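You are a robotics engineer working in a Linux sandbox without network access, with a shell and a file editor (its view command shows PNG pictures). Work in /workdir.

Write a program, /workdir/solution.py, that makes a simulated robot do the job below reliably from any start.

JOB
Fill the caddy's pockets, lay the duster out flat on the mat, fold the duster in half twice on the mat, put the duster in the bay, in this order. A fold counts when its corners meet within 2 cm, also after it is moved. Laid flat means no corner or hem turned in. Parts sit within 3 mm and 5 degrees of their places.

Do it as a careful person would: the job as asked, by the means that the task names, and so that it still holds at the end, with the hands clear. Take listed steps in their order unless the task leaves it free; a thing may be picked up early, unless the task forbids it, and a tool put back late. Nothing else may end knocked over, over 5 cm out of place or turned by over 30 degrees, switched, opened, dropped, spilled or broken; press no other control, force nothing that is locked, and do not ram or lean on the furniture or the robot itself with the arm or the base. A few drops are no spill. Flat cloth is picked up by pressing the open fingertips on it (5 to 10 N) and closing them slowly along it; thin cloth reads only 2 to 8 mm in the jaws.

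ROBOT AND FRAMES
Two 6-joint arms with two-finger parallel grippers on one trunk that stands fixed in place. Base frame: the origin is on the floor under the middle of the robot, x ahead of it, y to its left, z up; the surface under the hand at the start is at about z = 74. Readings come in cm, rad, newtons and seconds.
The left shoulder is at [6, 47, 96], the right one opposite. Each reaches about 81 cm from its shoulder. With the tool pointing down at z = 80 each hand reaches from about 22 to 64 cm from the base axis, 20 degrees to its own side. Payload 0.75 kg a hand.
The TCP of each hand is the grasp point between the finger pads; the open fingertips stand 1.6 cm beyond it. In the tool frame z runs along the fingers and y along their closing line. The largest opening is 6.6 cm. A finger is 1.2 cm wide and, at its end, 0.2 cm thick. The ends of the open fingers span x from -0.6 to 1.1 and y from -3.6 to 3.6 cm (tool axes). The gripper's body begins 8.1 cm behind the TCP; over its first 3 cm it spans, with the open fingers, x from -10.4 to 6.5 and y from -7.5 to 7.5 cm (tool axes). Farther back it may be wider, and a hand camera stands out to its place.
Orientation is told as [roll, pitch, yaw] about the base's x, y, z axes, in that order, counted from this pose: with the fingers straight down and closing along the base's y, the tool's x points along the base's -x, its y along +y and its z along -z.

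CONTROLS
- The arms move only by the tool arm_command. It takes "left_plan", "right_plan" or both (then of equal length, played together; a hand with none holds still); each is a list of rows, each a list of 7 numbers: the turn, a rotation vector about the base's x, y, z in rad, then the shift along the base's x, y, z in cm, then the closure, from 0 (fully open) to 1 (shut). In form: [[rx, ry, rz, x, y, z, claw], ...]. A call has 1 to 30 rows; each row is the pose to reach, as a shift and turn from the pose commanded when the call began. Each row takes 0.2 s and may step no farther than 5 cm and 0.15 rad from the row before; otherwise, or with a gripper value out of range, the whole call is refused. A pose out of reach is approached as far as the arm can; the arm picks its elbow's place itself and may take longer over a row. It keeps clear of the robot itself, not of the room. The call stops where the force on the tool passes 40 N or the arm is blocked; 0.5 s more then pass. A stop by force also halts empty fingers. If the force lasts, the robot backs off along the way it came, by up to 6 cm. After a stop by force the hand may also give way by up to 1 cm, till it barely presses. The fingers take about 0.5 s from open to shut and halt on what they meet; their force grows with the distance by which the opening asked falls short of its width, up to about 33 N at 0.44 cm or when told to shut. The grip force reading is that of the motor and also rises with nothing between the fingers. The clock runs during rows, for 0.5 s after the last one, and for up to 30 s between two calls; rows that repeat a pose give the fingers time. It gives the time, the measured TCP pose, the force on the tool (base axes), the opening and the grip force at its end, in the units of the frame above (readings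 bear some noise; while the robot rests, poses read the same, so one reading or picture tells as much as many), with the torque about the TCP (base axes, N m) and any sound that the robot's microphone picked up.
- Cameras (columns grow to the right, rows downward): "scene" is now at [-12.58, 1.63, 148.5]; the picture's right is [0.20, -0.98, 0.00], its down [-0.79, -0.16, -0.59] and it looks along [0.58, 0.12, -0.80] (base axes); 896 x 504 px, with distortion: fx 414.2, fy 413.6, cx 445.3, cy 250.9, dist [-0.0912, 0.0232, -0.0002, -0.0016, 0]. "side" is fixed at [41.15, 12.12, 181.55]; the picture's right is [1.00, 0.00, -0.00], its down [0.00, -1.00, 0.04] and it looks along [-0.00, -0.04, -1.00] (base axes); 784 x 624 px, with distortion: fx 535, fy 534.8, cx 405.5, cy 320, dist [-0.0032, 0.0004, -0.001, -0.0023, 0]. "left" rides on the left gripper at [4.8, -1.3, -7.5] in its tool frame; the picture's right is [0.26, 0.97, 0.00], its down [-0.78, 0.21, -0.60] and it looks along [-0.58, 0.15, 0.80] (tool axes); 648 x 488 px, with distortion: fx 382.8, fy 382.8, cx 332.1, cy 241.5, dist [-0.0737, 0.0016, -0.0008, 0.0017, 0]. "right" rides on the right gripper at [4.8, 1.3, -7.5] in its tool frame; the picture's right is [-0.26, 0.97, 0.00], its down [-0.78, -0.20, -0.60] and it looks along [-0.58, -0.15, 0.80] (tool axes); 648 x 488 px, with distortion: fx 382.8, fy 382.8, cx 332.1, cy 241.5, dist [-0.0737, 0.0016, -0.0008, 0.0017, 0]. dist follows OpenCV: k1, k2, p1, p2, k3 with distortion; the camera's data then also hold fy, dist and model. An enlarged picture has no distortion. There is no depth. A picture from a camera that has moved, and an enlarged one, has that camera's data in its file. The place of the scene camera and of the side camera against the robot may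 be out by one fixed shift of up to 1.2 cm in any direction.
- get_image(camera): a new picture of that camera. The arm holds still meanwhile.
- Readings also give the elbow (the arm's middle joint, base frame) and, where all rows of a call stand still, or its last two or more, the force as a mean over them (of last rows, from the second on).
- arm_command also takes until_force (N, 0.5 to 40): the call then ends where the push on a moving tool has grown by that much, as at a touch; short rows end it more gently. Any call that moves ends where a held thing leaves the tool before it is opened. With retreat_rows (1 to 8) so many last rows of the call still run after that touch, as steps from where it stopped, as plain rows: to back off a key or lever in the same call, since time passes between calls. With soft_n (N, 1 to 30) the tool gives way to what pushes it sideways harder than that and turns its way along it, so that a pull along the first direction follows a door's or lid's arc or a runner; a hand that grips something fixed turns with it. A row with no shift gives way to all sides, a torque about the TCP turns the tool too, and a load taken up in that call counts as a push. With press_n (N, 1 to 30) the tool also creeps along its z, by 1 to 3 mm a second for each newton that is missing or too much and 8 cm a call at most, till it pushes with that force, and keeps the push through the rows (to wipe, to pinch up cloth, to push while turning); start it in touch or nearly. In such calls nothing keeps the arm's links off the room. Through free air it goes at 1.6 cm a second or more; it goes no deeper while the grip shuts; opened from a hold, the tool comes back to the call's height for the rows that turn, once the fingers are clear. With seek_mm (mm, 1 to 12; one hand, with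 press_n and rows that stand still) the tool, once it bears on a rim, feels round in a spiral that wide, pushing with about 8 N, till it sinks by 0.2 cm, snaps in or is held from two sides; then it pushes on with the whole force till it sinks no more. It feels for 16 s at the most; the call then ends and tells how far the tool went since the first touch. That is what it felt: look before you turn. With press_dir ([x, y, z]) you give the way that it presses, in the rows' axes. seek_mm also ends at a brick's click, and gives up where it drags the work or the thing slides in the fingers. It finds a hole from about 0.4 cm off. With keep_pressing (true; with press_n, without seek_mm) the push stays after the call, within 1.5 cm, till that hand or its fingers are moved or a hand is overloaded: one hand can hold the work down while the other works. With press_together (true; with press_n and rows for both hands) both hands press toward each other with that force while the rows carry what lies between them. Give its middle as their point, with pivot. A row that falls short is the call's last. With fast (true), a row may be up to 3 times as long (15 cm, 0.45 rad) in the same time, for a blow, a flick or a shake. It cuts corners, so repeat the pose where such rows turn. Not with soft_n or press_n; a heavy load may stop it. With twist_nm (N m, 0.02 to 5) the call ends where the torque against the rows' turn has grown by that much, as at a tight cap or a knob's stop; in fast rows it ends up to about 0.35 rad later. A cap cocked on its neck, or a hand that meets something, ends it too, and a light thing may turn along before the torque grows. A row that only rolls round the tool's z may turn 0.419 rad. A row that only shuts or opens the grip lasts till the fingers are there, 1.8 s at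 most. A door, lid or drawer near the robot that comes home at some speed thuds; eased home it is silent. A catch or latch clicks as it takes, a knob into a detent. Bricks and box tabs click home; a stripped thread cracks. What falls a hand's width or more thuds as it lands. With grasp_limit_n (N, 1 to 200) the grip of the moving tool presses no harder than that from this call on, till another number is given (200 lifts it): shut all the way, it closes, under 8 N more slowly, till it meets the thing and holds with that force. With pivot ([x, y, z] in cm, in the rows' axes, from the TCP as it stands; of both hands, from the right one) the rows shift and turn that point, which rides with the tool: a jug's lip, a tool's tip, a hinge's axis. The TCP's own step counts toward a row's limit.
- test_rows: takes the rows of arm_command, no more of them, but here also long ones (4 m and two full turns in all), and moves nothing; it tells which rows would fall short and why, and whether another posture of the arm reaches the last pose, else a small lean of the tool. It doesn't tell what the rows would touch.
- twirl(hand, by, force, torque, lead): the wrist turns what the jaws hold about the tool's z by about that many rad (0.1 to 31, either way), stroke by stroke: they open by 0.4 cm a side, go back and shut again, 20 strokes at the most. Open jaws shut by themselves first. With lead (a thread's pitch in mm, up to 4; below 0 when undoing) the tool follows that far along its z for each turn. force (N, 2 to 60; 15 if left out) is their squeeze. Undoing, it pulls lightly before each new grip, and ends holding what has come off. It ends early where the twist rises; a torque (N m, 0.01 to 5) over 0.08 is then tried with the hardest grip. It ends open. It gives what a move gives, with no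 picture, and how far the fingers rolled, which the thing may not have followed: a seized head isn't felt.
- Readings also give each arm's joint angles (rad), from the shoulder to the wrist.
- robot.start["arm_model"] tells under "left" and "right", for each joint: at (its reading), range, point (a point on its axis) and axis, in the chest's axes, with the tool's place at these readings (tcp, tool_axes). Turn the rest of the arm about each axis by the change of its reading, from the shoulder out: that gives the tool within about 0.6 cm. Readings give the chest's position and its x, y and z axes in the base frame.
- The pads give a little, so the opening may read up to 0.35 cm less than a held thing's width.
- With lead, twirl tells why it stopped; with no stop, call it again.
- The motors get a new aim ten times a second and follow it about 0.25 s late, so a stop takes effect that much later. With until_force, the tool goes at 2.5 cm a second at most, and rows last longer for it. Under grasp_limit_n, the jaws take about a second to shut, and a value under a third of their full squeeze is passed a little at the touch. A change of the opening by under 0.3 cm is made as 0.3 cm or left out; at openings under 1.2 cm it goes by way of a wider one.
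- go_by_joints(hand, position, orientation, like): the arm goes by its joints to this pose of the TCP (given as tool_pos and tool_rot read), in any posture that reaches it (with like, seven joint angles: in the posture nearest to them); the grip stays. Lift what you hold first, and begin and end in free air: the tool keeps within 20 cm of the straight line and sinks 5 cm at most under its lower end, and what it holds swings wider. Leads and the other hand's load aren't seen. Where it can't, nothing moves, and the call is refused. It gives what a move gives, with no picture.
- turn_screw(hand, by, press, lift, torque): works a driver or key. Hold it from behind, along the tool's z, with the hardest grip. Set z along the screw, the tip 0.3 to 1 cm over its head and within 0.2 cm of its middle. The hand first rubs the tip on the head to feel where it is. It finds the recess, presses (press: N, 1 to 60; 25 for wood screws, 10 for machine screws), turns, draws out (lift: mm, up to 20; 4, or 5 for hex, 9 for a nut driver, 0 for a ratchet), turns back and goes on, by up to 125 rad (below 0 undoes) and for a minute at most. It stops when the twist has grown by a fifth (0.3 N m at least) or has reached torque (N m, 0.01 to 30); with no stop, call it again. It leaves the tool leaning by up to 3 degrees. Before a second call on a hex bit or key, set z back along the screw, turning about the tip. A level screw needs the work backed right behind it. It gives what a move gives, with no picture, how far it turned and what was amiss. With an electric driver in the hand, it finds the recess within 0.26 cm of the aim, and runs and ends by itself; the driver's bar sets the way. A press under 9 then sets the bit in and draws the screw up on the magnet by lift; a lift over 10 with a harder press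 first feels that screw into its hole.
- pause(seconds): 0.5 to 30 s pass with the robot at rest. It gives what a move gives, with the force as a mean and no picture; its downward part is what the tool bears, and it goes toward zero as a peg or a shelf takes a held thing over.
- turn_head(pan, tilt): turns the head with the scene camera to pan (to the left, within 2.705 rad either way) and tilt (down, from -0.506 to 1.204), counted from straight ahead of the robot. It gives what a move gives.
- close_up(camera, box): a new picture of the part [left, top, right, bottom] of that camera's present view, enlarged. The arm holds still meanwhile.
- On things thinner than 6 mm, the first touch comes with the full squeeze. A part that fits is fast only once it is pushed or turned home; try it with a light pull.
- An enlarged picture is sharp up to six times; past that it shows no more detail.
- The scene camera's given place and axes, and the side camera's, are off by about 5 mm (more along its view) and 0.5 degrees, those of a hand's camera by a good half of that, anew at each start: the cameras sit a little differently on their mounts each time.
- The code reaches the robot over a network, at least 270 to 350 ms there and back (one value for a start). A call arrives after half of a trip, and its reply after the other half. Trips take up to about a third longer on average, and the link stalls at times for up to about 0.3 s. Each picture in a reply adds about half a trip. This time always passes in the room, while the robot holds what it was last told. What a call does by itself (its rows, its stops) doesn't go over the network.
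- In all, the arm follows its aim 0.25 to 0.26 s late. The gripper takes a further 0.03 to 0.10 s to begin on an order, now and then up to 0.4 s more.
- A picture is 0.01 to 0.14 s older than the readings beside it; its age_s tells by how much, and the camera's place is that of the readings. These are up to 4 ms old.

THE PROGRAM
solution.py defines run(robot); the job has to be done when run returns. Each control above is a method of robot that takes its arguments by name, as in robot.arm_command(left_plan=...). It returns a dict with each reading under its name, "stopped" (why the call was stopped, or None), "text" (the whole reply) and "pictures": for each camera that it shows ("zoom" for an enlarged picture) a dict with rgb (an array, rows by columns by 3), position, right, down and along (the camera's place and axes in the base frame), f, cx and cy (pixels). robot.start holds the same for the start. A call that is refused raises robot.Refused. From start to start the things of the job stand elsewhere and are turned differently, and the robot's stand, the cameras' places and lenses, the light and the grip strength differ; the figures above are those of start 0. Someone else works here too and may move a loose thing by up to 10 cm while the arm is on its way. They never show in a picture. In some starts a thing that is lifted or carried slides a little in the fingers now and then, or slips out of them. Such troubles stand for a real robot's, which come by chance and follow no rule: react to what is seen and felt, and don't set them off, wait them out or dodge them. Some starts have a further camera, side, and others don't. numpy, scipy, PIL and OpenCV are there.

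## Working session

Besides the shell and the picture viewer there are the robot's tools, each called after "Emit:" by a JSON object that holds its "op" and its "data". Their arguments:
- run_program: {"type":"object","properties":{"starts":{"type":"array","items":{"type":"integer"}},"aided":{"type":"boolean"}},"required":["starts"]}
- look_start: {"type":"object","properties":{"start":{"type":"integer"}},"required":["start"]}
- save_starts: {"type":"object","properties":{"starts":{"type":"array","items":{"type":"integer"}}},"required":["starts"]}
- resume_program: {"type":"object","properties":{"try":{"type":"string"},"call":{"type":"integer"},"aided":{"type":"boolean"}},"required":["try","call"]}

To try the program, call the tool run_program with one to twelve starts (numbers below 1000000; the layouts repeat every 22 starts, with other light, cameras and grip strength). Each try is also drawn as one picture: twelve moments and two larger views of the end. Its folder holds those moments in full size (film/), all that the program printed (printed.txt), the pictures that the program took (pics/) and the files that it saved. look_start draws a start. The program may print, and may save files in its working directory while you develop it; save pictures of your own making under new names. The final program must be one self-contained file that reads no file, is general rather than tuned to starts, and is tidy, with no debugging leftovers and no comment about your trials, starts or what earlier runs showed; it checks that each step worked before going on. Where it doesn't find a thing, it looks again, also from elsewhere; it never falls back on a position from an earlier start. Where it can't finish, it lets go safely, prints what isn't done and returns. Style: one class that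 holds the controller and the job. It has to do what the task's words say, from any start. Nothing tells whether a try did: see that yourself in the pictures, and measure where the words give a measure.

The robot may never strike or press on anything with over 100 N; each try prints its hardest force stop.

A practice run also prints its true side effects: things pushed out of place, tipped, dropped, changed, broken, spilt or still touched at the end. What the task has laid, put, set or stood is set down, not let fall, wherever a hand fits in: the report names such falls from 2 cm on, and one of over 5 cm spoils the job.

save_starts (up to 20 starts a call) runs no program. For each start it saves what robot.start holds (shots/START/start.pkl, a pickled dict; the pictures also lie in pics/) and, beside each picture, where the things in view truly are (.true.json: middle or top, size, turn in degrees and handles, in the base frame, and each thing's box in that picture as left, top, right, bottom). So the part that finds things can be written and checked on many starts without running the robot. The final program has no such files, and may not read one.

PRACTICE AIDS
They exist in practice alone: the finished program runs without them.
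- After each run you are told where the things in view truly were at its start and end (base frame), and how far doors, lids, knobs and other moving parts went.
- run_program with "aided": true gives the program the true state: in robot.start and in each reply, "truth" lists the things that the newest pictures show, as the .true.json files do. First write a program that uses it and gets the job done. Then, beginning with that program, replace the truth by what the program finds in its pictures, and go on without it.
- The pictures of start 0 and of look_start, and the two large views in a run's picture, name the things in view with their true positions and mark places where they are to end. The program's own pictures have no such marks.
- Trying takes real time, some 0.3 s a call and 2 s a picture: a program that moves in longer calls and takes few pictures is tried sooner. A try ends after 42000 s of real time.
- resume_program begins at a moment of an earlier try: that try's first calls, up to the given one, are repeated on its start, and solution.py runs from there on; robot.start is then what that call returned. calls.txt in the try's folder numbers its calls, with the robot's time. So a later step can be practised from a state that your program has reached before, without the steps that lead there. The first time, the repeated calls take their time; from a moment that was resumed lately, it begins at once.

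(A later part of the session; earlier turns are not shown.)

```bash
cd /workdir; for n in 0 3 7 10 14; do echo "=== $n"; sed -n '/PARTS/,$p' runs/096_start$n/log.txt | grep -E "LOOK|PASS|MISSED|STOP|width|pair" | cut -c1-200; done
```

```text
=== 0
[146|p45|t313|r744] LOOK 0.29 at [ 4.42 17.58] [ 7.96 29.69 14.39 17.89] -14 [0.04 1.34 1.56 0.25] 5.37 0.64 true 0.27 top 5.7 [8.6, 14.2, 19.8, 12.3, 21.7, 8.1]
[163|p45|t356|r940] PASS trail
[164|p46|t356|r942] LOOK 0.31 at [-11.27   0.29] [12.31 20.56 16.81 20.94] 1 [0.56 0.36 0.17 4.07] 3.92 0.66 true 0.32 top 4.4 [13.8, 21.2, 23.1, 5.9, 27.3, 14.9]
[164|p46|t356|r943] pair (np.float64(0.77), np.float64(1.0))
[182|p46|t414|r1363]   width 29.9
[190|p46|t432|r1463] PASS rough
[191|p47|t432|r1465] LOOK 0.54 at [  1.41 -10.77] [18.62 29.51 22.86 20.08] -41 [0.89 1.53 0.37 1.57] 1.83 0.72 true 0.51 top 4.8 [22.6, 15.7, 28.4, 8.1, 25.9, 29.0]
[191|p47|t432|r1466] pair (np.float64(0.67), np.float64(-1.0))
[201|p47|t473|r1732]   width 20.0
[210|p47|t492|r1888] PASS rough
[211|p48|t492|r1890] LOOK 0.75 at [-10.22 -12.59] [21.86 25.89 25.95 29.16] 4 [0.35 0.74 0.03 3.51] 2.36 0.26 true 0.75 top 2.2 [25.4, 18.3, 27.4, 16.6, 36.0, 26.6]
[211|p48|t492|r1890] pair (np.float64(0.94), np.float64(1.0))
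[221|p48|t519|r2053]   width 24.9
[229|p48|t537|r2206] PASS rough
[230|p49|t537|r2208] LOOK 0.97 at [ -5.87 -12.22] [29.85 29.56 28.67 27.99] -1 [2.42 0.57 0.52 0.23] 1.76 0.06 true 0.95 top 2.2 [25.6, 24.5, 28.3, 29.8, 40.0, 36.1]
[240|p49|t560|r2365]   width 25.7
[248|p49|t579|r2484] PASS hem
[249|p50|t579|r2486] LOOK 0.89 at [-6.21 -3.24] [30.64 29.81 23.07 29.97] -15 [2.72 0.91 1.38 1.25] 1.90 0.31 true 0.88 top 3.4 [26.2, 25.4, 23.0, 28.2, 41.4, 30.6]
[265|p50|t615|r2695] MISSED
[269|p50|t630|r2752] PASS turn
[270|p51|t630|r2753] LOOK 0.94 at [-7.11 -3.31] [31.96 30.72 23.99 29.64] -13 [2.75 2.81 0.64 0.89] 2.19 0.26 true 0.94 top 2.0 [25.8, 25.6, 22.6, 27.1, 40.7, 29.9]
[279|p51|t653|r2856]   width 22.9
[288|p51|t673|r2964] PASS hem
[289|p52|t673|r2966] LOOK 0.91 at [-5.63 -4.02] [30.72 27.59 25.95 30.95] -9 [2.83 0.93 2.22 1.89] 3.38 0.31 true 0.91 top 2.0 [26.2, 25.7, 20.8, 26.6, 41.4, 27.1]
[299|p52|t716|r3210]   width 20.9
[308|p52|t736|r3335] PASS turn
[309|p53|t736|r3337] LOOK 0.63 at [  1.56 -16.08] [25.18 19.32 20.86 31.77] 6 [0.36 2.56 0.2  4.64] 2.83 0.53 true 0.61 top 2.9 [18.5, 16.2, 16.9, 25.6, 29.4, 24.5]
[323|p53|t777|r3600] PASS trail
=== 3
[137|p38|t288|r681] LOOK 0.28 at [ 4.86 23.03] [14.95 30.67 11.81 13.07] -13 [0.36 4.13 0.3  0.24] 5.04 0.71 true 0.24 top 5.9 [6.9, 13.2, 14.5, 12.5, 19.6, 7.6]
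[149|p38|t323|r837] PASS trail
[150|p39|t323|r839] LOOK 0.38 at [-12.11  -4.44] [12.03 28.69 17.7  31.19] 23 [2.02 0.4  6.71 1.56] 3.65 0.85 true 0.37 top 3.4 [14.0, 16.5, 15.6, 14.2, 26.6, 13.1]
[150|p39|t323|r839] pair (np.float64(0.31), np.float64(-1.0))
[157|p39|t345|r946]   width 20.9
[164|p39|t362|r1062] PASS rough
[165|p40|t362|r1064] LOOK 0.39 at [-10.45 -13.02] [13.81 30.79 14.19 22.06] 0 [0.52 3.61 2.09 3.78] 3.45 0.44 true 0.42 top 3.4 [20.6, 13.3, 27.2, 7.0, 27.4, 17.3]
[165|p40|t362|r1064] pair (np.float64(0.81), np.float64(1.0))
[175|p40|t386|r1205]    STOPPED stopped in row 3 (right hand): the held thing left the tool; the commanded pose is now the measured one
[187|p40|t409|r1335]   width 23.9
[196|p40|t428|r1434] PASS rough
[197|p41|t428|r1436] LOOK 0.68 at [  4.03 -11.77] [15.97 27.73 31.85 28.44] -43 [0.07 2.69 1.28 3.25] 2.45 0.71 true 0.68 top 3.8 [27.8, 28.6, 28.9, 9.4, 35.1, 30.0]
[197|p41|t428|r1436] pair (np.float64(0.9), np.float64(1.0))
[212|p41|t461|r1614] MISSED
[216|p41|t470|r1649] PASS rough
[217|p42|t470|r1651] LOOK 0.69 at [  4.14 -11.44] [16.51 27.35 31.59 28.42] -42 [0.57 2.46 1.31 3.54] 2.49 0.59 true 0.7 top 4.0 [27.8, 29.0, 28.1, 10.3, 34.4, 31.2]
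[217|p42|t470|r1651] pair (np.float64(0.98), np.float64(1.0))
[233|p42|t506|r1859] MISSED
[238|p42|t517|r1898] PASS rough
[239|p43|t517|r1900] LOOK 0.76 at [  5.24 -11.08] [19.48 26.43 31.29 28.01] -37 [0.68 2.05 1.48 2.05] 2.97 0.35 true 0.75 top 3.3 [27.9, 29.1, 29.2, 13.0, 35.2, 33.8]
[239|p43|t517|r1900] pair (np.float64(0.94), np.float64(1.0))
[255|p43|t553|r2122] MISSED
[259|p43|t563|r2174] PASS rough
[260|p44|t563|r2177] LOOK 0.75 at [  5.29 -10.97] [19.7  27.   31.3  27.35] -36 [0.33 2.13 1.41 2.25] 3.05 0.40 true 0.75 top 3.4 [28.0, 29.2, 27.9, 13.8, 35.5, 33.3]
[260|p44|t563|r2177] pair (np.float64(0.93), np.float64(1.0))
[270|p44|t596|r2427]   width 22.9
[279|p44|t616|r2552] PASS rough
[280|p45|t616|r2554] LOOK 0.85 at [ -7.46 -10.52] [23.33 27.97 27.75 29.94] -5 [1.66 0.41 0.75 0.81] 1.56 0.14 true 0.83 top 2.4 [29.1, 22.5, 22.4, 22.1, 36.4, 31.2]
[289|p45|t645|r2744]   width 21.6
[297|p45|t664|r2843] PASS hem
[298|p46|t664|r2845] LOOK 0.98 at [-3.13 -4.08] [30.33 29.15 27.17 29.47] 1 [1.5  0.08 0.2  0.13] 1.02 0.12 true 0.95 top 1.9 [29.5, 25.4, 28.9, 29.1, 38.8, 41.0]
[303|p46|t680|r2887] PASS tug
[304|p47|t680|r2890] LOOK 0.96 at [-2.05 -4.27] [29.81 29.01 26.56 29.45] 5 [1.34 0.09 0.13 0.08] 0.89 0.10 true 0.94 top 1.9 [29.3, 25.6, 28.7, 28.8, 39.2, 40.3]
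[312|p47|t700|r2970]   width 23.1
[321|p47|t720|r3066] PASS turn
[322|p48|t720|r3068] LOOK 0.84 at [ -0.04 -11.36] [23.49 29.9  26.18 28.77] 2 [0.71 0.57 0.94 1.73] 1.23 0.09 true 0.83 top 2.8 [26.2, 22.2, 29.5, 18.3, 34.7, 34.0]
[335|p48|t756|r3261]   width 20.6
[344|p48|t778|r3389] PASS hem
[345|p49|t778|r3391] LOOK 0.97 at [-4.21 -2.86] [29.36 29.07 28.28 29.12] -6 [0.64 0.14 0.76 0.89] 0.59 0.03 true 0.96 top 1.4 [29.0, 27.6, 28.7, 28.7, 40.2, 40.4]
[350|p49|t791|r3428] PASS draw
=== 7
[151|p39|t308|r726] LOOK 0.25 at [ 5.3  18.26] [ 8.28 28.83 13.73 15.83] -14 [1.51 0.94 1.97 0.11] 3.34 0.73 true 0.22 top 6.4 [9.4, 13.3, 12.3, 12.4, 22.1, 3.5]
[163|p39|t341|r860] PASS trail
[164|p40|t341|r862] LOOK 0.54 at [-9.63 -0.54] [10.62 35.27 21.03 40.26] 31 [1.26 0.08 9.13 2.66] 5.20 0.86 true 0.53 top 1.6 [25.6, 16.3, 19.9, 26.8, 41.8, 8.8]
[164|p40|t341|r863] pair (np.float64(0.45), np.float64(1.0))
[174|p40|t365|r942]    STOPPED stopped in row 3 (left hand): the held thing left the tool; the commanded pose is now the measured one
[180|p40|t376|r990]    STOPPED stopped in row 3 (left hand): the held thing left the tool; the commanded pose is now the measured one
[181|p40|t378|r999] MISSED
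[184|p40|t386|r1037] PASS rough
[185|p41|t386|r1039] LOOK 0.51 at [-9.64  1.06] [11.51 35.05 21.54 37.6 ] 30 [ 1.94  0.05 10.48  0.92] 5.46 0.86 true 0.52 top 2.0 [25.0, 15.0, 18.3, 26.4, 40.0, 8.6]
[185|p41|t386|r1040] pair (np.float64(0.59), np.float64(-1.0))
[191|p41|t401|r1109]    STOPPED stopped in row 3 (right hand): the held thing left the tool; the commanded pose is now the measured one
[201|p41|t419|r1214] MISSED
[205|p41|t429|r1248] PASS rough
[206|p42|t429|r1250] LOOK 0.49 at [-8.91  0.5 ] [ 9.22 36.22 21.12 33.3 ] 27 [ 2.59  0.2  10.11  1.28] 5.19 0.54 true 0.5 top 2.5 [22.4, 15.5, 18.9, 23.0, 37.9, 9.2]
[206|p42|t429|r1251] pair (np.float64(0.54), np.float64(1.0))
[221|p42|t461|r1393] MISSED
[224|p42|t470|r1429] PASS rough
[225|p43|t470|r1432] LOOK 0.50 at [-8.63 -0.63] [11.06 31.84 19.58 36.77] 26 [2.08 0.52 7.6  2.92] 4.70 0.70 true 0.5 top 2.5 [21.8, 16.2, 19.9, 23.4, 37.9, 9.1]
[237|p43|t502|r1595] PASS trail
[238|p44|t502|r1597] LOOK 0.33 at [-8.66  3.22] [12.4  25.21 11.34 34.83] 32 [2.15 3.06 1.52 1.9 ] 2.34 0.67 true 0.34 top 4.3 [22.2, 10.3, 10.8, 20.3, 26.7, 1.9]
[238|p44|t502|r1597] pair (np.float64(0.54), np.float64(1.0))
[254|p44|t538|r1814] MISSED
[258|p44|t548|r1864] PASS rough
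[259|p45|t548|r1867] LOOK 0.34 at [-8.17  2.42] [13.87 24.17 10.96 35.12] 29 [3.34 2.64 1.36 1.59] 2.02 0.67 true 0.34 top 4.6 [22.8, 9.4, 10.3, 21.0, 28.2, 1.8]
[259|p45|t548|r1867] pair (np.float64(0.73), np.float64(1.0))
[272|p45|t596|r2344]   width 28.7
[281|p45|t614|r2504] PASS rough
[282|p46|t614|r2506] LOOK 0.50 at [ 4.82 -7.76] [ 3.72 30.69 29.4  46.8 ] -44 [10.02  6.79  0.33  0.86] 3.52 1.00 true 0.5 top 3.7 [28.7, 19.6, 13.2, 26.3, 35.5, 7.9]
[282|p46|t614|r2506] pair (np.float64(0.72), np.float64(-1.0))
[292|p46|t644|r2716]   width 21.8
[301|p46|t663|r2819] PASS rough
[302|p47|t663|r2821] LOOK 0.79 at [-8.1  -6.67] [31.1  23.89 21.21 28.34] -0 [1.83 0.84 0.06 0.08] 5.45 0.34 true 0.77 top 3.0 [29.2, 28.6, 27.0, 22.7, 40.9, 34.7]
[302|p47|t663|r2821] pair (np.float64(1.06), np.float64(-1.0))
[310|p47|t684|r2925]   width 21.6
[320|p47|t703|r3017] PASS rough
[321|p48|t703|r3019] LOOK 0.86 at [-7.06 -9.43] [28.18 25.28 29.67 25.6 ] -7 [1.69 0.36 0.38 0.91] 2.79 0.07 true 0.86 top 2.7 [29.1, 27.8, 22.9, 28.2, 39.4, 36.7]
[321|p48|t703|r3019] pair (np.float64(1.02), np.float64(-1.0))
[337|p48|t740|r3203]   width 23.4
[346|p48|t759|r3294] PASS rough
[347|p49|t759|r3296] LOOK 0.89 at [-8.73 -6.45] [24.7  29.48 28.1  28.88] 9 [0.07 0.46 0.24 1.67] 1.28 0.09 true 0.88 top 2.5 [28.6, 22.2, 27.3, 29.0, 37.0, 38.5]
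[356|p49|t780|r3420]   width 22.2
[364|p49|t797|r3583] PASS turn
=== 10
[130|p37|t267|r649] LOOK 0.23 at [-5.67 20.21] [ 8.31 29.06 12.98 14.7 ] -32 [1.43 1.27 1.94 0.19] 4.98 0.75 true 0.24 top 6.4 [8.5, 14.4, 14.1, 15.6, 20.5, 7.3]
[134|p37|t281|r696]    STOPPED stopped in row 10 (left hand): the held thing left the tool; the commanded pose is now the measured one
[144|p37|t304|r817] PASS trail
[145|p38|t304|r819] LOOK 0.35 at [-1.78 22.27] [11.91 33.1  15.79 17.65] -7 [2.58 0.03 6.22 0.6 ] 5.88 0.72 true 0.36 top 3.8 [7.9, 21.0, 23.1, 13.6, 28.8, 10.7]
[145|p38|t304|r819] pair (np.float64(0.75), np.float64(-1.0))
[160|p38|t337|r963] MISSED
[164|p38|t348|r996] PASS rough
[165|p39|t348|r998] LOOK 0.38 at [-3.89 23.69] [28.42 13.81 26.9  27.99] 42 [9.24 1.06 4.6  0.2 ] 3.48 0.99 true 0.39 top 3.1 [8.6, 20.6, 23.3, 18.1, 29.0, 14.3]
[165|p39|t348|r999] pair (np.float64(0.91), np.float64(1.0))
[173|p39|t370|r1122]   width 21.6
[181|p39|t388|r1227] PASS rough
[182|p40|t388|r1229] LOOK 0.81 at [-0.69 11.06] [29.2  24.2  28.73 23.76] -2 [0.14 0.38 0.44 0.29] 0.79 0.06 true 0.82 top 1.0 [28.5, 18.4, 29.2, 18.6, 34.8, 33.8]
[182|p40|t388|r1229] pair (np.float64(1.05), np.float64(-1.0))
[190|p40|t416|r1360]   width 23.2
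[197|p40|t433|r1451] PASS rough
[198|p41|t433|r1454] LOOK 0.91 at [-0.11 12.92] [25.2  27.28 31.23 30.58] 6 [0.89 3.69 1.17 0.8 ] 3.19 0.29 true 0.91 top 3.8 [29.6, 20.1, 25.8, 29.7, 31.5, 40.9]
[206|p41|t457|r1601]   width 21.2
[213|p41|t475|r1755] PASS hem
[214|p42|t475|r1758] LOOK 0.85 at [-2.82  5.14] [24.21 28.89 27.13 29.99] -2 [0.74 3.28 0.63 0.52] 2.41 0.12 true 0.86 top 4.4 [25.8, 21.8, 26.5, 29.5, 34.1, 38.4]
[223|p42|t502|r1948]   width 21.8
[232|p42|t522|r2087] PASS hem
[233|p43|t522|r2090] LOOK 0.87 at [-4.75  4.89] [27.54 30.98 28.41 23.82] 6 [0.65 3.23 0.86 0.54] 2.11 0.28 true 0.86 top 2.4 [29.1, 24.5, 24.4, 26.1, 39.1, 34.3]
[238|p43|t536|r2187]    STOPPED stopped in row 3 (left hand): the held thing left the tool; the commanded pose is now the measured one
[247|p43|t554|r2377]   width 19.9
[255|p43|t572|r2539] PASS turn
[256|p44|t572|r2541] LOOK 0.75 at [ 6.84 11.25] [21.73 29.57 22.27 29.58] 6 [0.11 2.64 0.73 0.71] 1.88 0.04 true 0.73 top 2.1 [14.4, 26.5, 11.0, 26.1, 31.9, 26.1]
[256|p44|t572|r2541] pair (np.float64(0.88), np.float64(-1.0))
[270|p44|t605|r2778]   width 19.8
[279|p44|t624|r2880] PASS rough
[280|p45|t624|r2882] LOOK 0.88 at [-3.68 16.06] [25.47 26.18 31.53 27.78] 9 [0.34 0.7  1.19 0.89] 2.88 0.22 true 0.87 top 3.9 [29.5, 27.9, 27.2, 21.7, 39.5, 35.3]
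[280|p45|t624|r2882] pair (np.float64(0.93), np.float64(-1.0))
[294|p45|t661|r3105]   width 22.3
[304|p45|t682|r3201] PASS rough
[305|p46|t682|r3203] LOOK 0.93 at [-2.09 11.67] [29.35 30.69 30.01 23.73] 4 [0.14 0.99 1.06 0.22] 0.77 0.20 true 0.91 top 3.2 [29.7, 28.8, 23.1, 24.7, 40.6, 33.6]
[320|p46|t716|r3371]   width 23.4
[328|p46|t734|r3489] PASS hem
=== 14
[122|p34|t258|r610] LOOK 0.21 at [ 5.11 20.58] [ 9.31 27.77  6.62 20.27] -10 [1.46 2.28 0.45 1.08] 3.68 0.59 true 0.2 top 4.8 [9.2, 12.9, 10.3, 16.1, 21.4, 7.2]
[134|p34|t296|r798] PASS trail
[135|p35|t296|r800] LOOK 0.32 at [-2.04  5.64] [13.33 27.95 10.45 22.78] -13 [0.17 2.93 1.85 0.7 ] 1.80 0.46 true 0.35 top 3.9 [5.6, 16.3, 3.9, 11.5, 11.2, 15.8]
[135|p35|t296|r801] pair (np.float64(0.87), np.float64(1.0))
[150|p35|t337|r1013]   width 22.9
[157|p35|t354|r1115] PASS rough
[158|p36|t354|r1117] LOOK 0.90 at [ 3.49 -5.11] [30.46 30.53 29.05 22.78] 11 [0.12 1.63 0.43 1.14] 1.53 0.26 true 0.89 top 2.5 [28.8, 18.1, 28.5, 29.4, 33.3, 39.9]
[166|p36|t374|r1216]   width 20.6
[174|p36|t391|r1299] PASS turn
[175|p37|t391|r1301] LOOK 0.84 at [ 5.57 -2.59] [25.62 29.9  23.86 28.91] 6 [0.89 0.6  0.83 0.38] 0.84 0.08 true 0.83 top 1.8 [19.1, 28.7, 21.4, 27.5, 34.5, 34.7]
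[184|p37|t412|r1387]   width 23.9
[192|p37|t430|r1474] PASS hem
[193|p38|t430|r1477] LOOK 0.99 at [ 1.31 -0.18] [29.17 29.58 29.16 29.29] -3 [0.65 0.1  2.82 0.36] 1.94 0.03 true 0.98 top 0.7 [25.6, 26.2, 29.5, 28.9, 42.0, 35.4]
[207|p38|t460|r1656]   width 22.3
[215|p38|t478|r1774] PASS hem
[216|p39|t478|r1776] LOOK 0.98 at [-1.4  -3.56] [28.8  29.02 29.32 29.54] -14 [0.56 0.32 2.85 0.56] 2.02 0.05 true 0.97 top 0.5 [26.1, 25.8, 29.3, 29.1, 42.2, 35.4]
[222|p39|t497|r1821] PASS bend
[223|p40|t497|r1823] LOOK 0.98 at [-1.4  -3.56] [28.81 29.03 29.32 29.54] -14 [0.56 0.33 2.86 0.56] 2.03 0.05 true 0.97 top 0.5 [26.1, 25.8, 29.3, 29.1, 42.2, 35.4]
[231|p40|t518|r1962]   width 20.2
[239|p40|t536|r2087] PASS turn
[240|p41|t536|r2090] LOOK 0.81 at [ 7.17 -6.21] [25.13 29.49 21.38 29.78] 5 [0.43 0.47 0.2  0.38] 1.15 0.14 true 0.77 top 1.9 [16.2, 27.0, 20.9, 29.2, 37.3, 29.3]
[250|p41|t559|r2253]   width 24.2
[258|p41|t577|r2400] PASS hem
[259|p42|t577|r2402] LOOK 1.00 at [ 1.56 -3.62] [29.58 29.52 29.32 29.41] -0 [0.25 2.52 0.07 0.96] 1.77 0.03 true 0.99 top 2.1 [27.9, 27.8, 26.5, 26.2, 42.1, 34.1]
[267|p42|t598|r2542]   width 20.0
[275|p42|t615|r2689] PASS hem
[276|p43|t615|r2691] LOOK 0.99 at [ 0.6 -0. ] [28.88 29.43 29.32 29.58] 3 [0.19 2.5  0.25 1.33] 1.71 0.01 true 0.98 top 2.1 [27.7, 27.8, 26.0, 26.1, 41.7, 34.0]
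[287|p43|t645|r2798] PASS bend
[288|p44|t645|r2800] LOOK 1.00 at [-1.28  1.72] [29.86 29.68 29.07 29.41] 2 [0.24 3.21 0.19 1.34] 2.20 0.03 true 0.98 top 2.1 [27.6, 27.7, 26.9, 26.5, 41.8, 34.7]
[297|p44|t667|r2890]   width 20.4
[305|p44|t684|r2999] PASS turn
[306|p45|t684|r3000] LOOK 0.80 at [ 7.25 -2.36] [22.63 29.54 24.34 29.52] -0 [0.13 0.27 2.31 0.76] 1.67 0.07 true 0.76 top 2.1 [17.2, 27.2, 17.1, 29.2, 36.0, 29.6]
[306|p45|t684|r3001] pair (np.float64(0.85), np.float64(-1.0))
[320|p45|t716|r3159]   width 20.1
[328|p45|t733|r3266] PASS rough
[329|p46|t733|r3268] LOOK 0.88 at [-0.33 -2.84] [30.4  30.45 27.4  23.1 ] -7 [0.65 0.13 2.47 0.42] 2.82 0.35 true 0.87 top 3.7 [19.3, 27.3, 29.2, 27.8, 35.8, 36.9]
[343|p46|t766|r3437]   width 20.8
[351|p46|t783|r3565] PASS hem
```

```bash
cd /workdir; cat dev/sel.py; cat dev/pv.py | head -60
```

```text
"sheet of chosen pictures: sel.py cols RUN:regex[:lo:hi] ..."
import sys,re; sys.path.insert(0,'/workdir/dev')
from dbg import *
cols=int(sys.argv[1]); w=1800//cols; h=w*2//3; ims=[]
for a in sys.argv[2:]:
  run,pat,*r=a.split(':'); lo,hi=map(int,r) if r else (0,9999)
  for e in loadlog(run):
    if not(lo<=e['n']<=hi and re.search(pat,str(e['tag']))): continue
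    v=getview(e); im=v.rgb[:,:,::-1].copy(); f=min(w/im.shape[1],h/im.shape[0]); im=cv2.resize(im,None,fx=f,fy=f,interpolation=cv2.INTER_AREA)[:h,:w]
    if 'duster' in e['truth']:
        C=totable(e,e['truth']['duster']['own_corners']); _,far,near=e.get('err') or (0,[0,3],[1,2])
        for k,c in zip([far[0],near[0],near[1],far[1]],[(0,0,255),(255,0,255),(255,0,0),(255,255,255)]): cv2.circle(im,tuple(int(a*f) for a in np.clip(project(v,C[k]),-999,9999)),3,c,1)
    t=np.zeros((h,w,3),np.uint8); t[:im.shape[0],:im.shape[1]]=im
    for c,th in(((0,0,0),3),((255,255,255),1)): cv2.putText(t,f"{run[-7:].replace('start','')} n{e['n']} {e['tag']}",(3,14),0,.5,c,th)
    ims.append(t)
ims+=[np.zeros((h,w,3),np.uint8)]*(-len(ims)%cols)
cv2.imwrite('/workdir/v/s.png',np.vstack([np.hstack(ims[i:i+cols]) for i in range(0,len(ims),cols)]))
import sys,glob; sys.path.insert(0,'/workdir/dev')
from dbg import *
TN=dict(zip([p.name for p in PARTS],['small screw pot','spare push switch','spare lock relay','fuse case','pocket torch','pocket line tester','lens cleaner bottle']))
def truepose(e,p):
    t=e['truth'].get(TN[p.name])
    if not t: return None
    return at_height(totable(e,t['centre']),t['foot_top_z'][0]-74),about_z(np.radians(t['yaw'])-np.pi/2+e['mat'].yaw)
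def logs(pat): return [(os.path.basename(r),e) for r in sorted(glob.glob(f'/workdir/runs/{pat}*')) for e in loadlog(os.path.basename(r))]
def draw(v,items,im=None):
    im=v.rgb[:,:,::-1].copy() if im is None else im
    for P,col in items:
        for q in project(v,P): 
            if np.all(np.abs(q)<5000): cv2.circle(im,(int(round(q[0]*16)),int(round(q[1]*16))),10,col,-1,cv2.LINE_AA,4)
    return im
def part_pts(v,p,pose):
    m=match_part(v,p,0,pose,3); return placed(pose,m.points) if m else np.zeros((0,3))
def perr(p,a,b):
    return np.r_[a[0]-b[0],np.degrees(wrap(heading(a[1][:,0])-heading(b[1][:,0]),np.pi)) if len(p.half)>1 else 0]
def crop(v,p,pose,n=330,r=None):
    c=placed(pose,p.height/2*UP); q=project(v,c); s=v.focal[0]/norm(c-v.place); k=n/((r or (p.height+4))*s)
    M=np.array([[k,0,n/2-k*q[0]],[0,k,n/2-k*q[1]]]); im=cv2.warpAffine(v.rgb[:,:,::-1].copy(),M,(n,n),flags=cv2.INTER_CUBIC)
    eye=within(pose,v.place); facing=np.sum(p.normals*unit(eye-p.middles),1)[p.sides]; front=facing>0
    shown=np.where(front.all(1),(p.painted|p.creased)&(facing.min(1)>.15),front.any(1)&p.convex); shown[shown]=~is_hidden(p,p.points[shown],eye)
    for q in project(v,placed(pose,p.points[shown])): cv2.circle(im,tuple(int(a) for a in (M@[*q,1])*16),12,(255,255,0),-1,cv2.LINE_AA,4)
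    return im
def grid(ims,cols):
    ims=ims+[np.zeros_like(ims[0])]*(-len(ims)%cols); cv2.imwrite('/workdir/v/s.png',np.vstack([np.hstack(ims[i:i+cols]) for i in range(0,len(ims),cols)]))
```

```bash
cd /workdir; cat dev/sheet.py | head -50; python3 dev/sel.py 6 096_start3:duster 096_start7:duster; sed -n '/\[197|/,/\[270|/p' runs/096_start3/log.txt | cut -c1-200
```

```text
import sys,glob,cv2,numpy as np,os
def sheet(files,out,cols=4,w=380):
    ims=[]
    for f in files:
        im=cv2.imread(f); h=int(w*0.8); sc=min(w/im.shape[1],h/im.shape[0])
        im=cv2.resize(im,None,fx=sc,fy=sc,interpolation=cv2.INTER_AREA); c=np.zeros((h,w,3),np.uint8); c[:im.shape[0],:im.shape[1]]=im[:h,:w]
        cv2.putText(c,os.path.basename(f)[:-4],(4,16),0,0.5,(0,0,255),1,cv2.LINE_AA); ims.append(c)
    while len(ims)%cols: ims.append(np.zeros_like(ims[0]))
    cv2.imwrite(out,np.vstack([np.hstack(ims[i:i+cols]) for i in range(0,len(ims),cols)]))
if __name__=='__main__':
    run=sorted(glob.glob(f'/workdir/runs/{sys.argv[1]}*'))[-1] if sys.argv[1]!='last' else sorted(glob.glob('/workdir/runs/*'))[-1]
    lo,hi=(int(sys.argv[2]),int(sys.argv[3])) if len(sys.argv)>3 else (1,9999)
    cols=int(sys.argv[4]) if len(sys.argv)>4 else 4
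    fs=[f for f in sorted(glob.glob(run+'/pics/*.png')) if lo<=int(os.path.basename(f).split('_')[0])<=hi]
    sheet(fs,'/workdir/v/s.png',cols,1500//cols); print(run,len(fs))
[197|p41|t428|r1436] LOOK 0.68 at [  4.03 -11.77] [15.97 27.73 31.85 28.44] -43 [0.07 2.69 1.28 3.25] 2.45 0.71 true 0.68 top 3.8 [27.8, 28.6, 28.9, 9.4, 35.1, 30.0]
[197|p41|t428|r1436] pair (np.float64(0.9), np.float64(1.0))
[200|p41|t436|r1460]   at l e=[ 0.14 -0.25  0.55] lean=37 F=2.7 r e=[-0.06 -0.    0.01] lean=9 F=0.4
[202|p41|t442|r1490]   up l [62.8   7.79 74.85] o=0.22 g=26.8 r [ 58.7  -11.01  76.29] o=0.0 g=20.9
[205|p41|t446|r1520]   at r e=[0.48 0.45 1.45] lean=9 F=3.1
[207|p41|t451|r1549]   up r [58.36 -9.89 77.86] o=0.0 g=21.7
[210|p41|t456|r1582]   at r e=[0.7  0.53 2.97] lean=9 F=6.6
[212|p41|t461|r1614]   up r [57.33 -9.3  75.98] o=0.0 g=19.9
[212|p41|t461|r1614] MISSED
[212|p41|t461|r1614]   down l [62.76  7.76 75.27] o=0.22 r [57.33 -9.3  75.98] o=0.0
[216|p41|t470|r1649] PASS rough
[217|p42|t470|r1651] LOOK 0.69 at [  4.14 -11.44] [16.51 27.35 31.59 28.42] -42 [0.57 2.46 1.31 3.54] 2.49 0.59 true 0.7 top 4.0 [27.8, 29.0, 28.1, 10.3, 34.4, 31.2]
[217|p42|t470|r1651] pair (np.float64(0.98), np.float64(1.0))
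[220|p42|t479|r1672]   at l e=[0.03 0.06 0.03] lean=37 F=2.0 r e=[0.11 0.15 0.17] lean=16 F=0.0
[223|p42|t486|r1722]   up l [63.94  6.98 76.18] o=0.26 g=26.8 r [59.65 -9.44 76.9 ] o=0.0 g=21.1
[226|p42|t491|r1757]   at r e=[-0.07 -0.12  0.06] lean=16 F=2.4
[228|p42|t496|r1789]   up r [59.05 -8.98 76.3 ] o=0.0 g=20.2
[231|p42|t501|r1823]   at r e=[-0.06 -0.01  0.24] lean=16 F=1.3
[233|p42|t506|r1859]   up r [58.66 -8.01 77.02] o=0.0 g=19.0
[233|p42|t506|r1859] MISSED
[233|p42|t506|r1859]   down l [64.11  6.8  76.97] o=0.26 r [58.66 -8.01 77.02] o=0.0
[238|p42|t517|r1898] PASS rough
[239|p43|t517|r1900] LOOK 0.76 at [  5.24 -11.08] [19.48 26.43 31.29 28.01] -37 [0.68 2.05 1.48 2.05] 2.97 0.35 true 0.75 top 3.3 [27.9, 29.1, 29.2, 13.0, 35.2, 33.8]
[239|p43|t517|r1900] pair (np.float64(0.94), np.float64(1.0))
[242|p43|t526|r1923]   at l e=[-0.06 -0.12  0.03] lean=44 F=2.2 r e=[0.01 0.05 0.26] lean=19 F=1.8
[245|p43|t533|r1973]   up l [65.08  8.27 74.19] o=0.22 g=26.8 r [ 60.44 -10.52  75.71] o=0.0 g=21.6
[248|p43|t538|r2006]   at r e=[ 0.01  0.2  -0.12] lean=19 F=3.7
[250|p43|t543|r2041]   up r [60.21 -9.6  76.17] o=0.0 g=21.1
[253|p43|t548|r2086]   at r e=[0.37 0.3  1.83] lean=19 F=-0.1
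[255|p43|t553|r2122]   up r [59.9  -8.58 77.84] o=0.0 g=19.6
[255|p43|t553|r2122] MISSED
[255|p43|t553|r2122]   down l [65.3   8.02 74.98] o=0.22 r [59.9  -8.58 77.84] o=0.0
[259|p43|t563|r2174] PASS rough
[260|p44|t563|r2177] LOOK 0.75 at [  5.29 -10.97] [19.7  27.   31.3  27.35] -36 [0.33 2.13 1.41 2.25] 3.05 0.40 true 0.75 top 3.4 [28.0, 29.2, 27.9, 13.8, 35.5, 33.3]
[260|p44|t563|r2177] pair (np.float64(0.93), np.float64(1.0))
[263|p44|t573|r2223]   at l e=[0.05 0.02 0.01] lean=44 F=2.1 r e=[ 0.11  0.13 -0.12] lean=16 F=3.1
[267|p44|t588|r2363]   up l [64.68  7.71 74.28] o=0.22 g=26.9 r [ 59.32 -11.68  74.65] o=0.22 g=27.5
[270|p44|t596|r2427]   width 22.9
```

View /workdir/v/s.png

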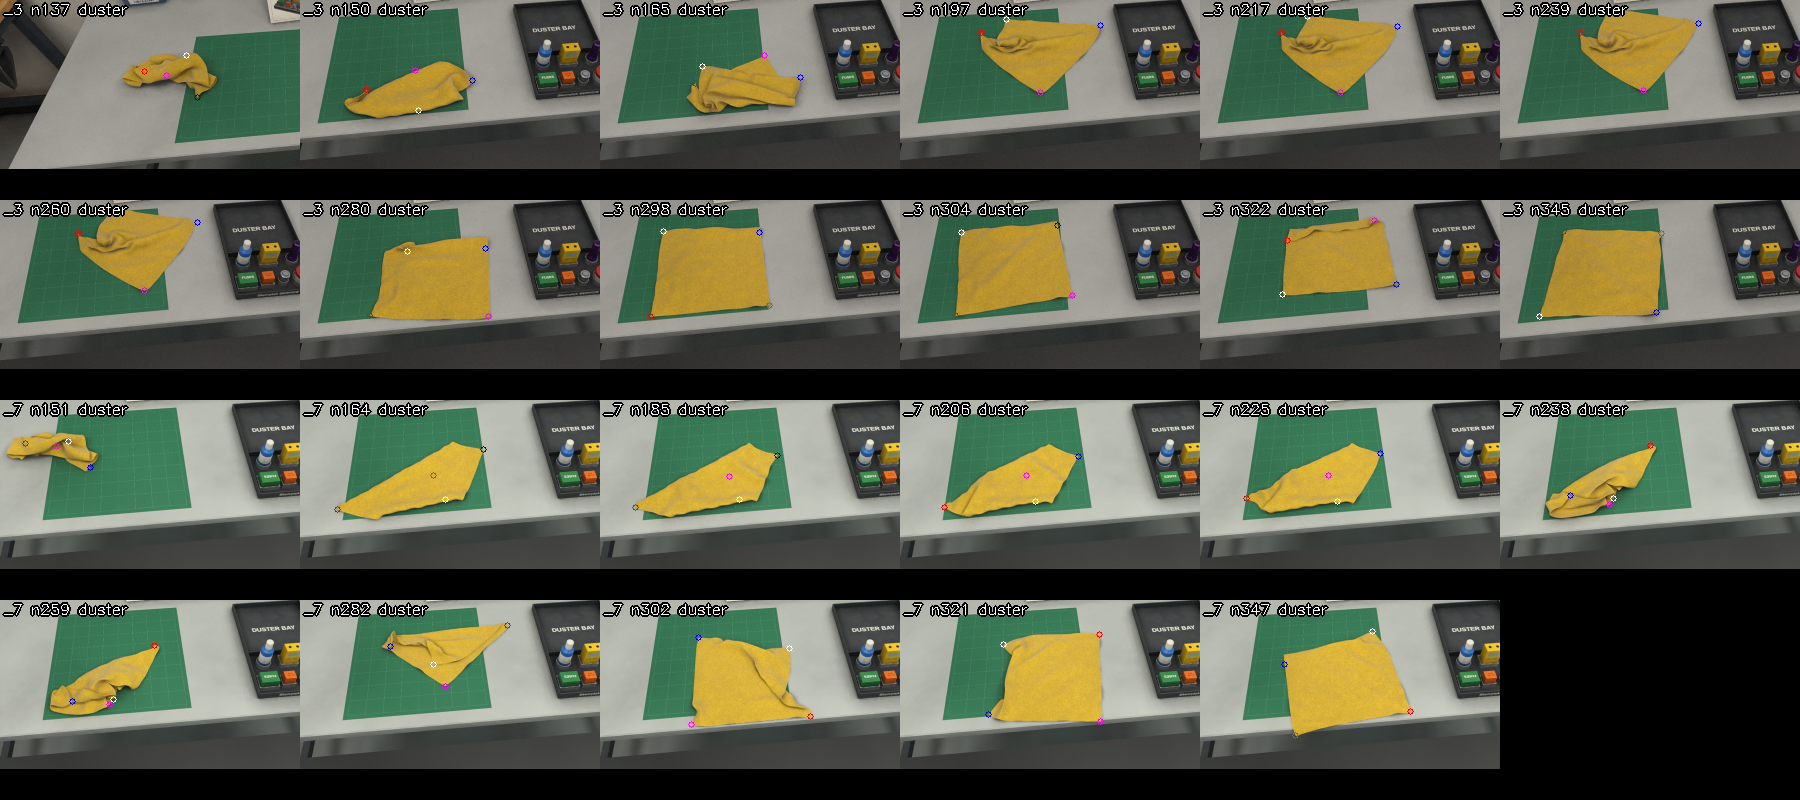

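```bash
cd /workdir; python3 dev/sel.py 6 "096_start1:probe (held|hang|F)" "096_start5:probe (held|hang|F)" "096_start6:probe (held|hang|F)" "096_start8:probe (held|hang|F|scoop):0:390" "096_start9:probe (held|hang|F|scoop):0:300"; for n in 1 5 6 8 9; do sed -n '/FOLD2/,/GRIP/p' runs/096_start$n/log.txt | cut -c1-200; done
```

```text
[285|p51|t624|r2740] FOLD2 [39.37 -2.5 ] -0
[288|p51|t632|r2761]   at r e=[0.02 0.07 0.01] lean=-1 F=1.1
[290|p51|t640|r2823]   up r [33.29 -2.16 75.25] o=0.4 g=33.1
[294|p51|t648|r2855]   at r e=[-0.09  0.16 -0.02] lean=-1 F=0.5
[296|p51|t653|r2894]   up r [38.99 -2.8  75.27] o=0.3 g=33.3
[296|p51|t653|r2894]   GRIP True 0.3
[275|p51|t582|r2419] FOLD2 [40.4  -2.43] 2
[278|p51|t591|r2438]   at r e=[-0.04  0.05  0.01] lean=-1 F=1.5
[283|p51|t624|r2716]   up r [34.02 -2.84 74.84] o=0.48 g=5.8
[287|p51|t632|r2750]   at r e=[0.2  0.34 0.37] lean=-1 F=2.9
[289|p51|t637|r2779]   up r [40.02 -2.69 75.42] o=0.42 g=29.7
[289|p51|t637|r2779]   GRIP True 0.42
[271|p50|t599|r2813] FOLD2 [40.59 -2.77] -1
[274|p50|t608|r2833]   at r e=[-0.21 -0.02 -0.09] lean=-1 F=2.6
[277|p50|t622|r2943]   up r [34.48 -3.56 74.86] o=0.47 g=30.2
[281|p50|t630|r2969]   at r e=[-0.03  0.05  0.16] lean=-1 F=0.7
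[283|p50|t640|r3028]   up r [40.12 -3.38 75.16] o=0.93 g=29.7
[283|p50|t640|r3028]   GRIP True 0.93
[331|p53|t728|r3334] FOLD2 [37.89 -2.6 ] 1
[334|p53|t736|r3356]   at r e=[-0.02  0.08 -0.03] lean=-1 F=1.0
[336|p53|t743|r3396]   up r [31.66 -2.75 75.01] o=0.42 g=32.8
[340|p53|t751|r3424]   at r e=[-0.02 -0.08  0.07] lean=-1 F=1.7
[342|p53|t756|r3458]   up r [37.58 -2.98 75.53] o=0.3 g=33.2
[342|p53|t756|r3458]   GRIP True 0.3
[243|p47|t492|r1950] FOLD2 [40.06 -4.28] 1
[246|p47|t500|r1968]   at r e=[-0.01 -0.18 -0.07] lean=-1 F=1.9
[248|p47|t507|r2030]   up r [33.43 -4.8  74.79] o=0.21 g=32.2
[252|p47|t515|r2079]   at r e=[-0.04  0.04 -0.16] lean=-1 F=1.3
[254|p47|t520|r2133]   up r [39.65 -4.55 75.27] o=0.32 g=31.9
[254|p47|t520|r2133]   GRIP True 0.32
```

View /workdir/v/s.png

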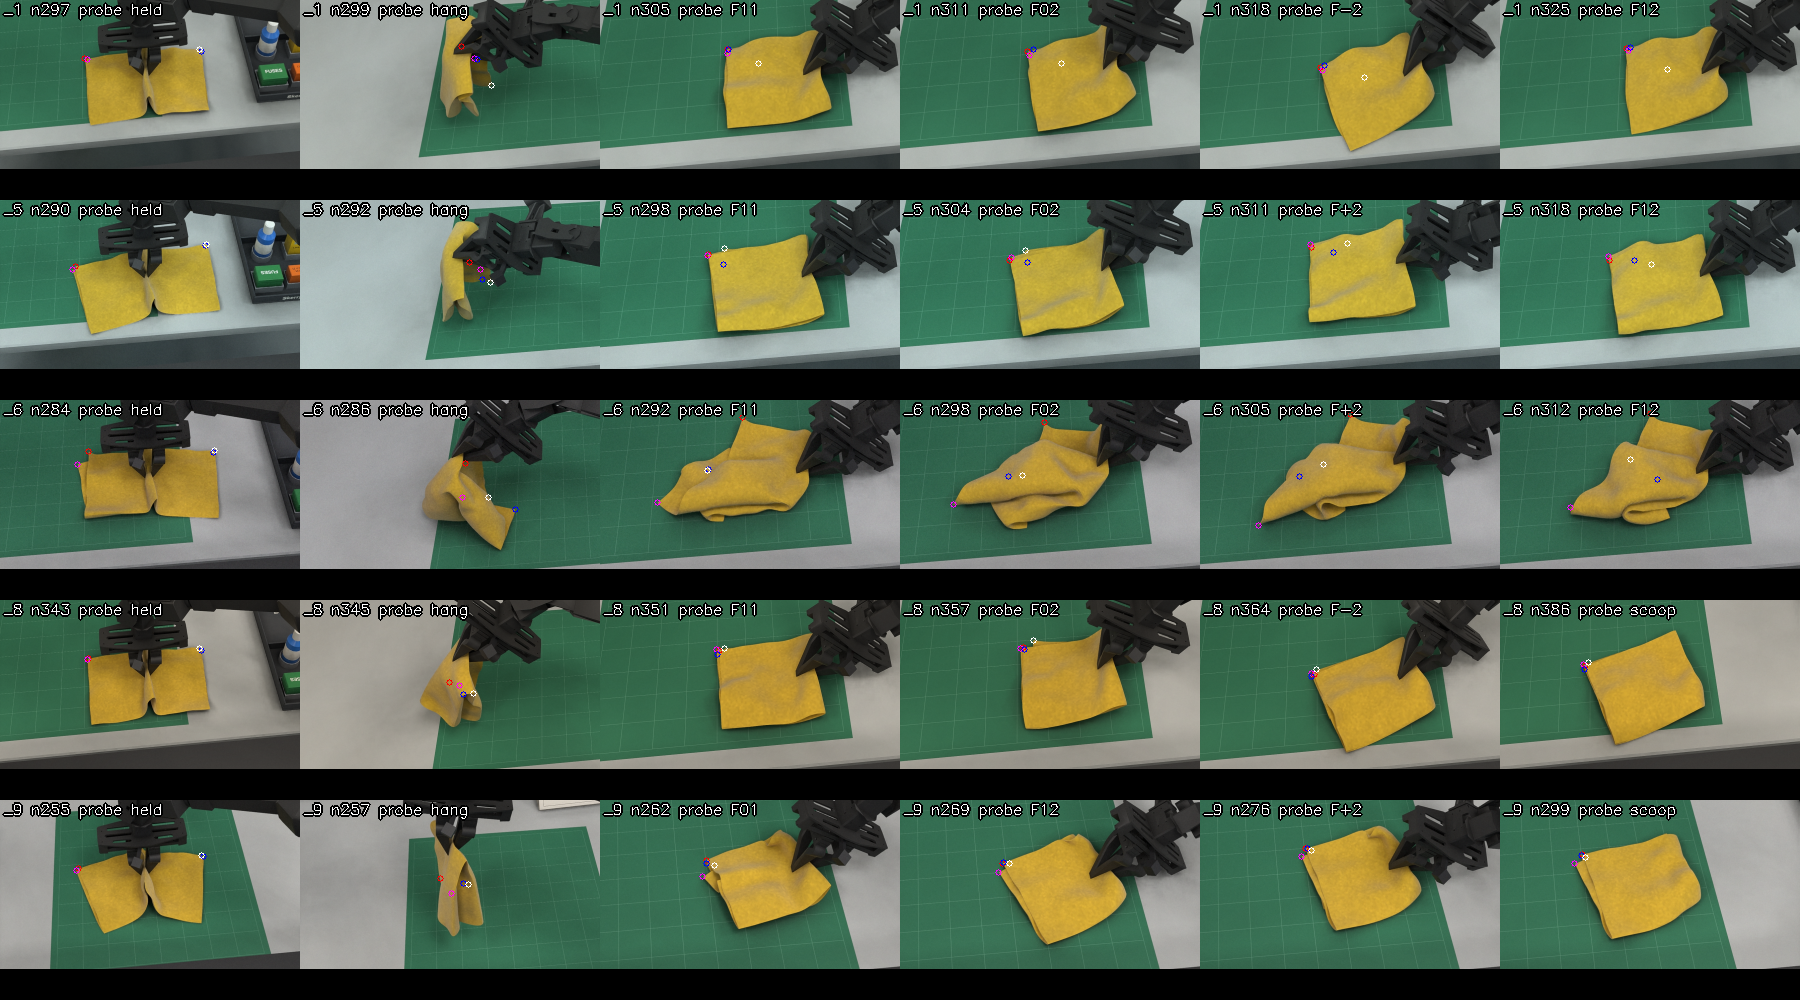

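```bash
cd /workdir; python3 dev/sel.py 3 "096_start8:low" "096_start9:low"
```

```text
(no output)
```

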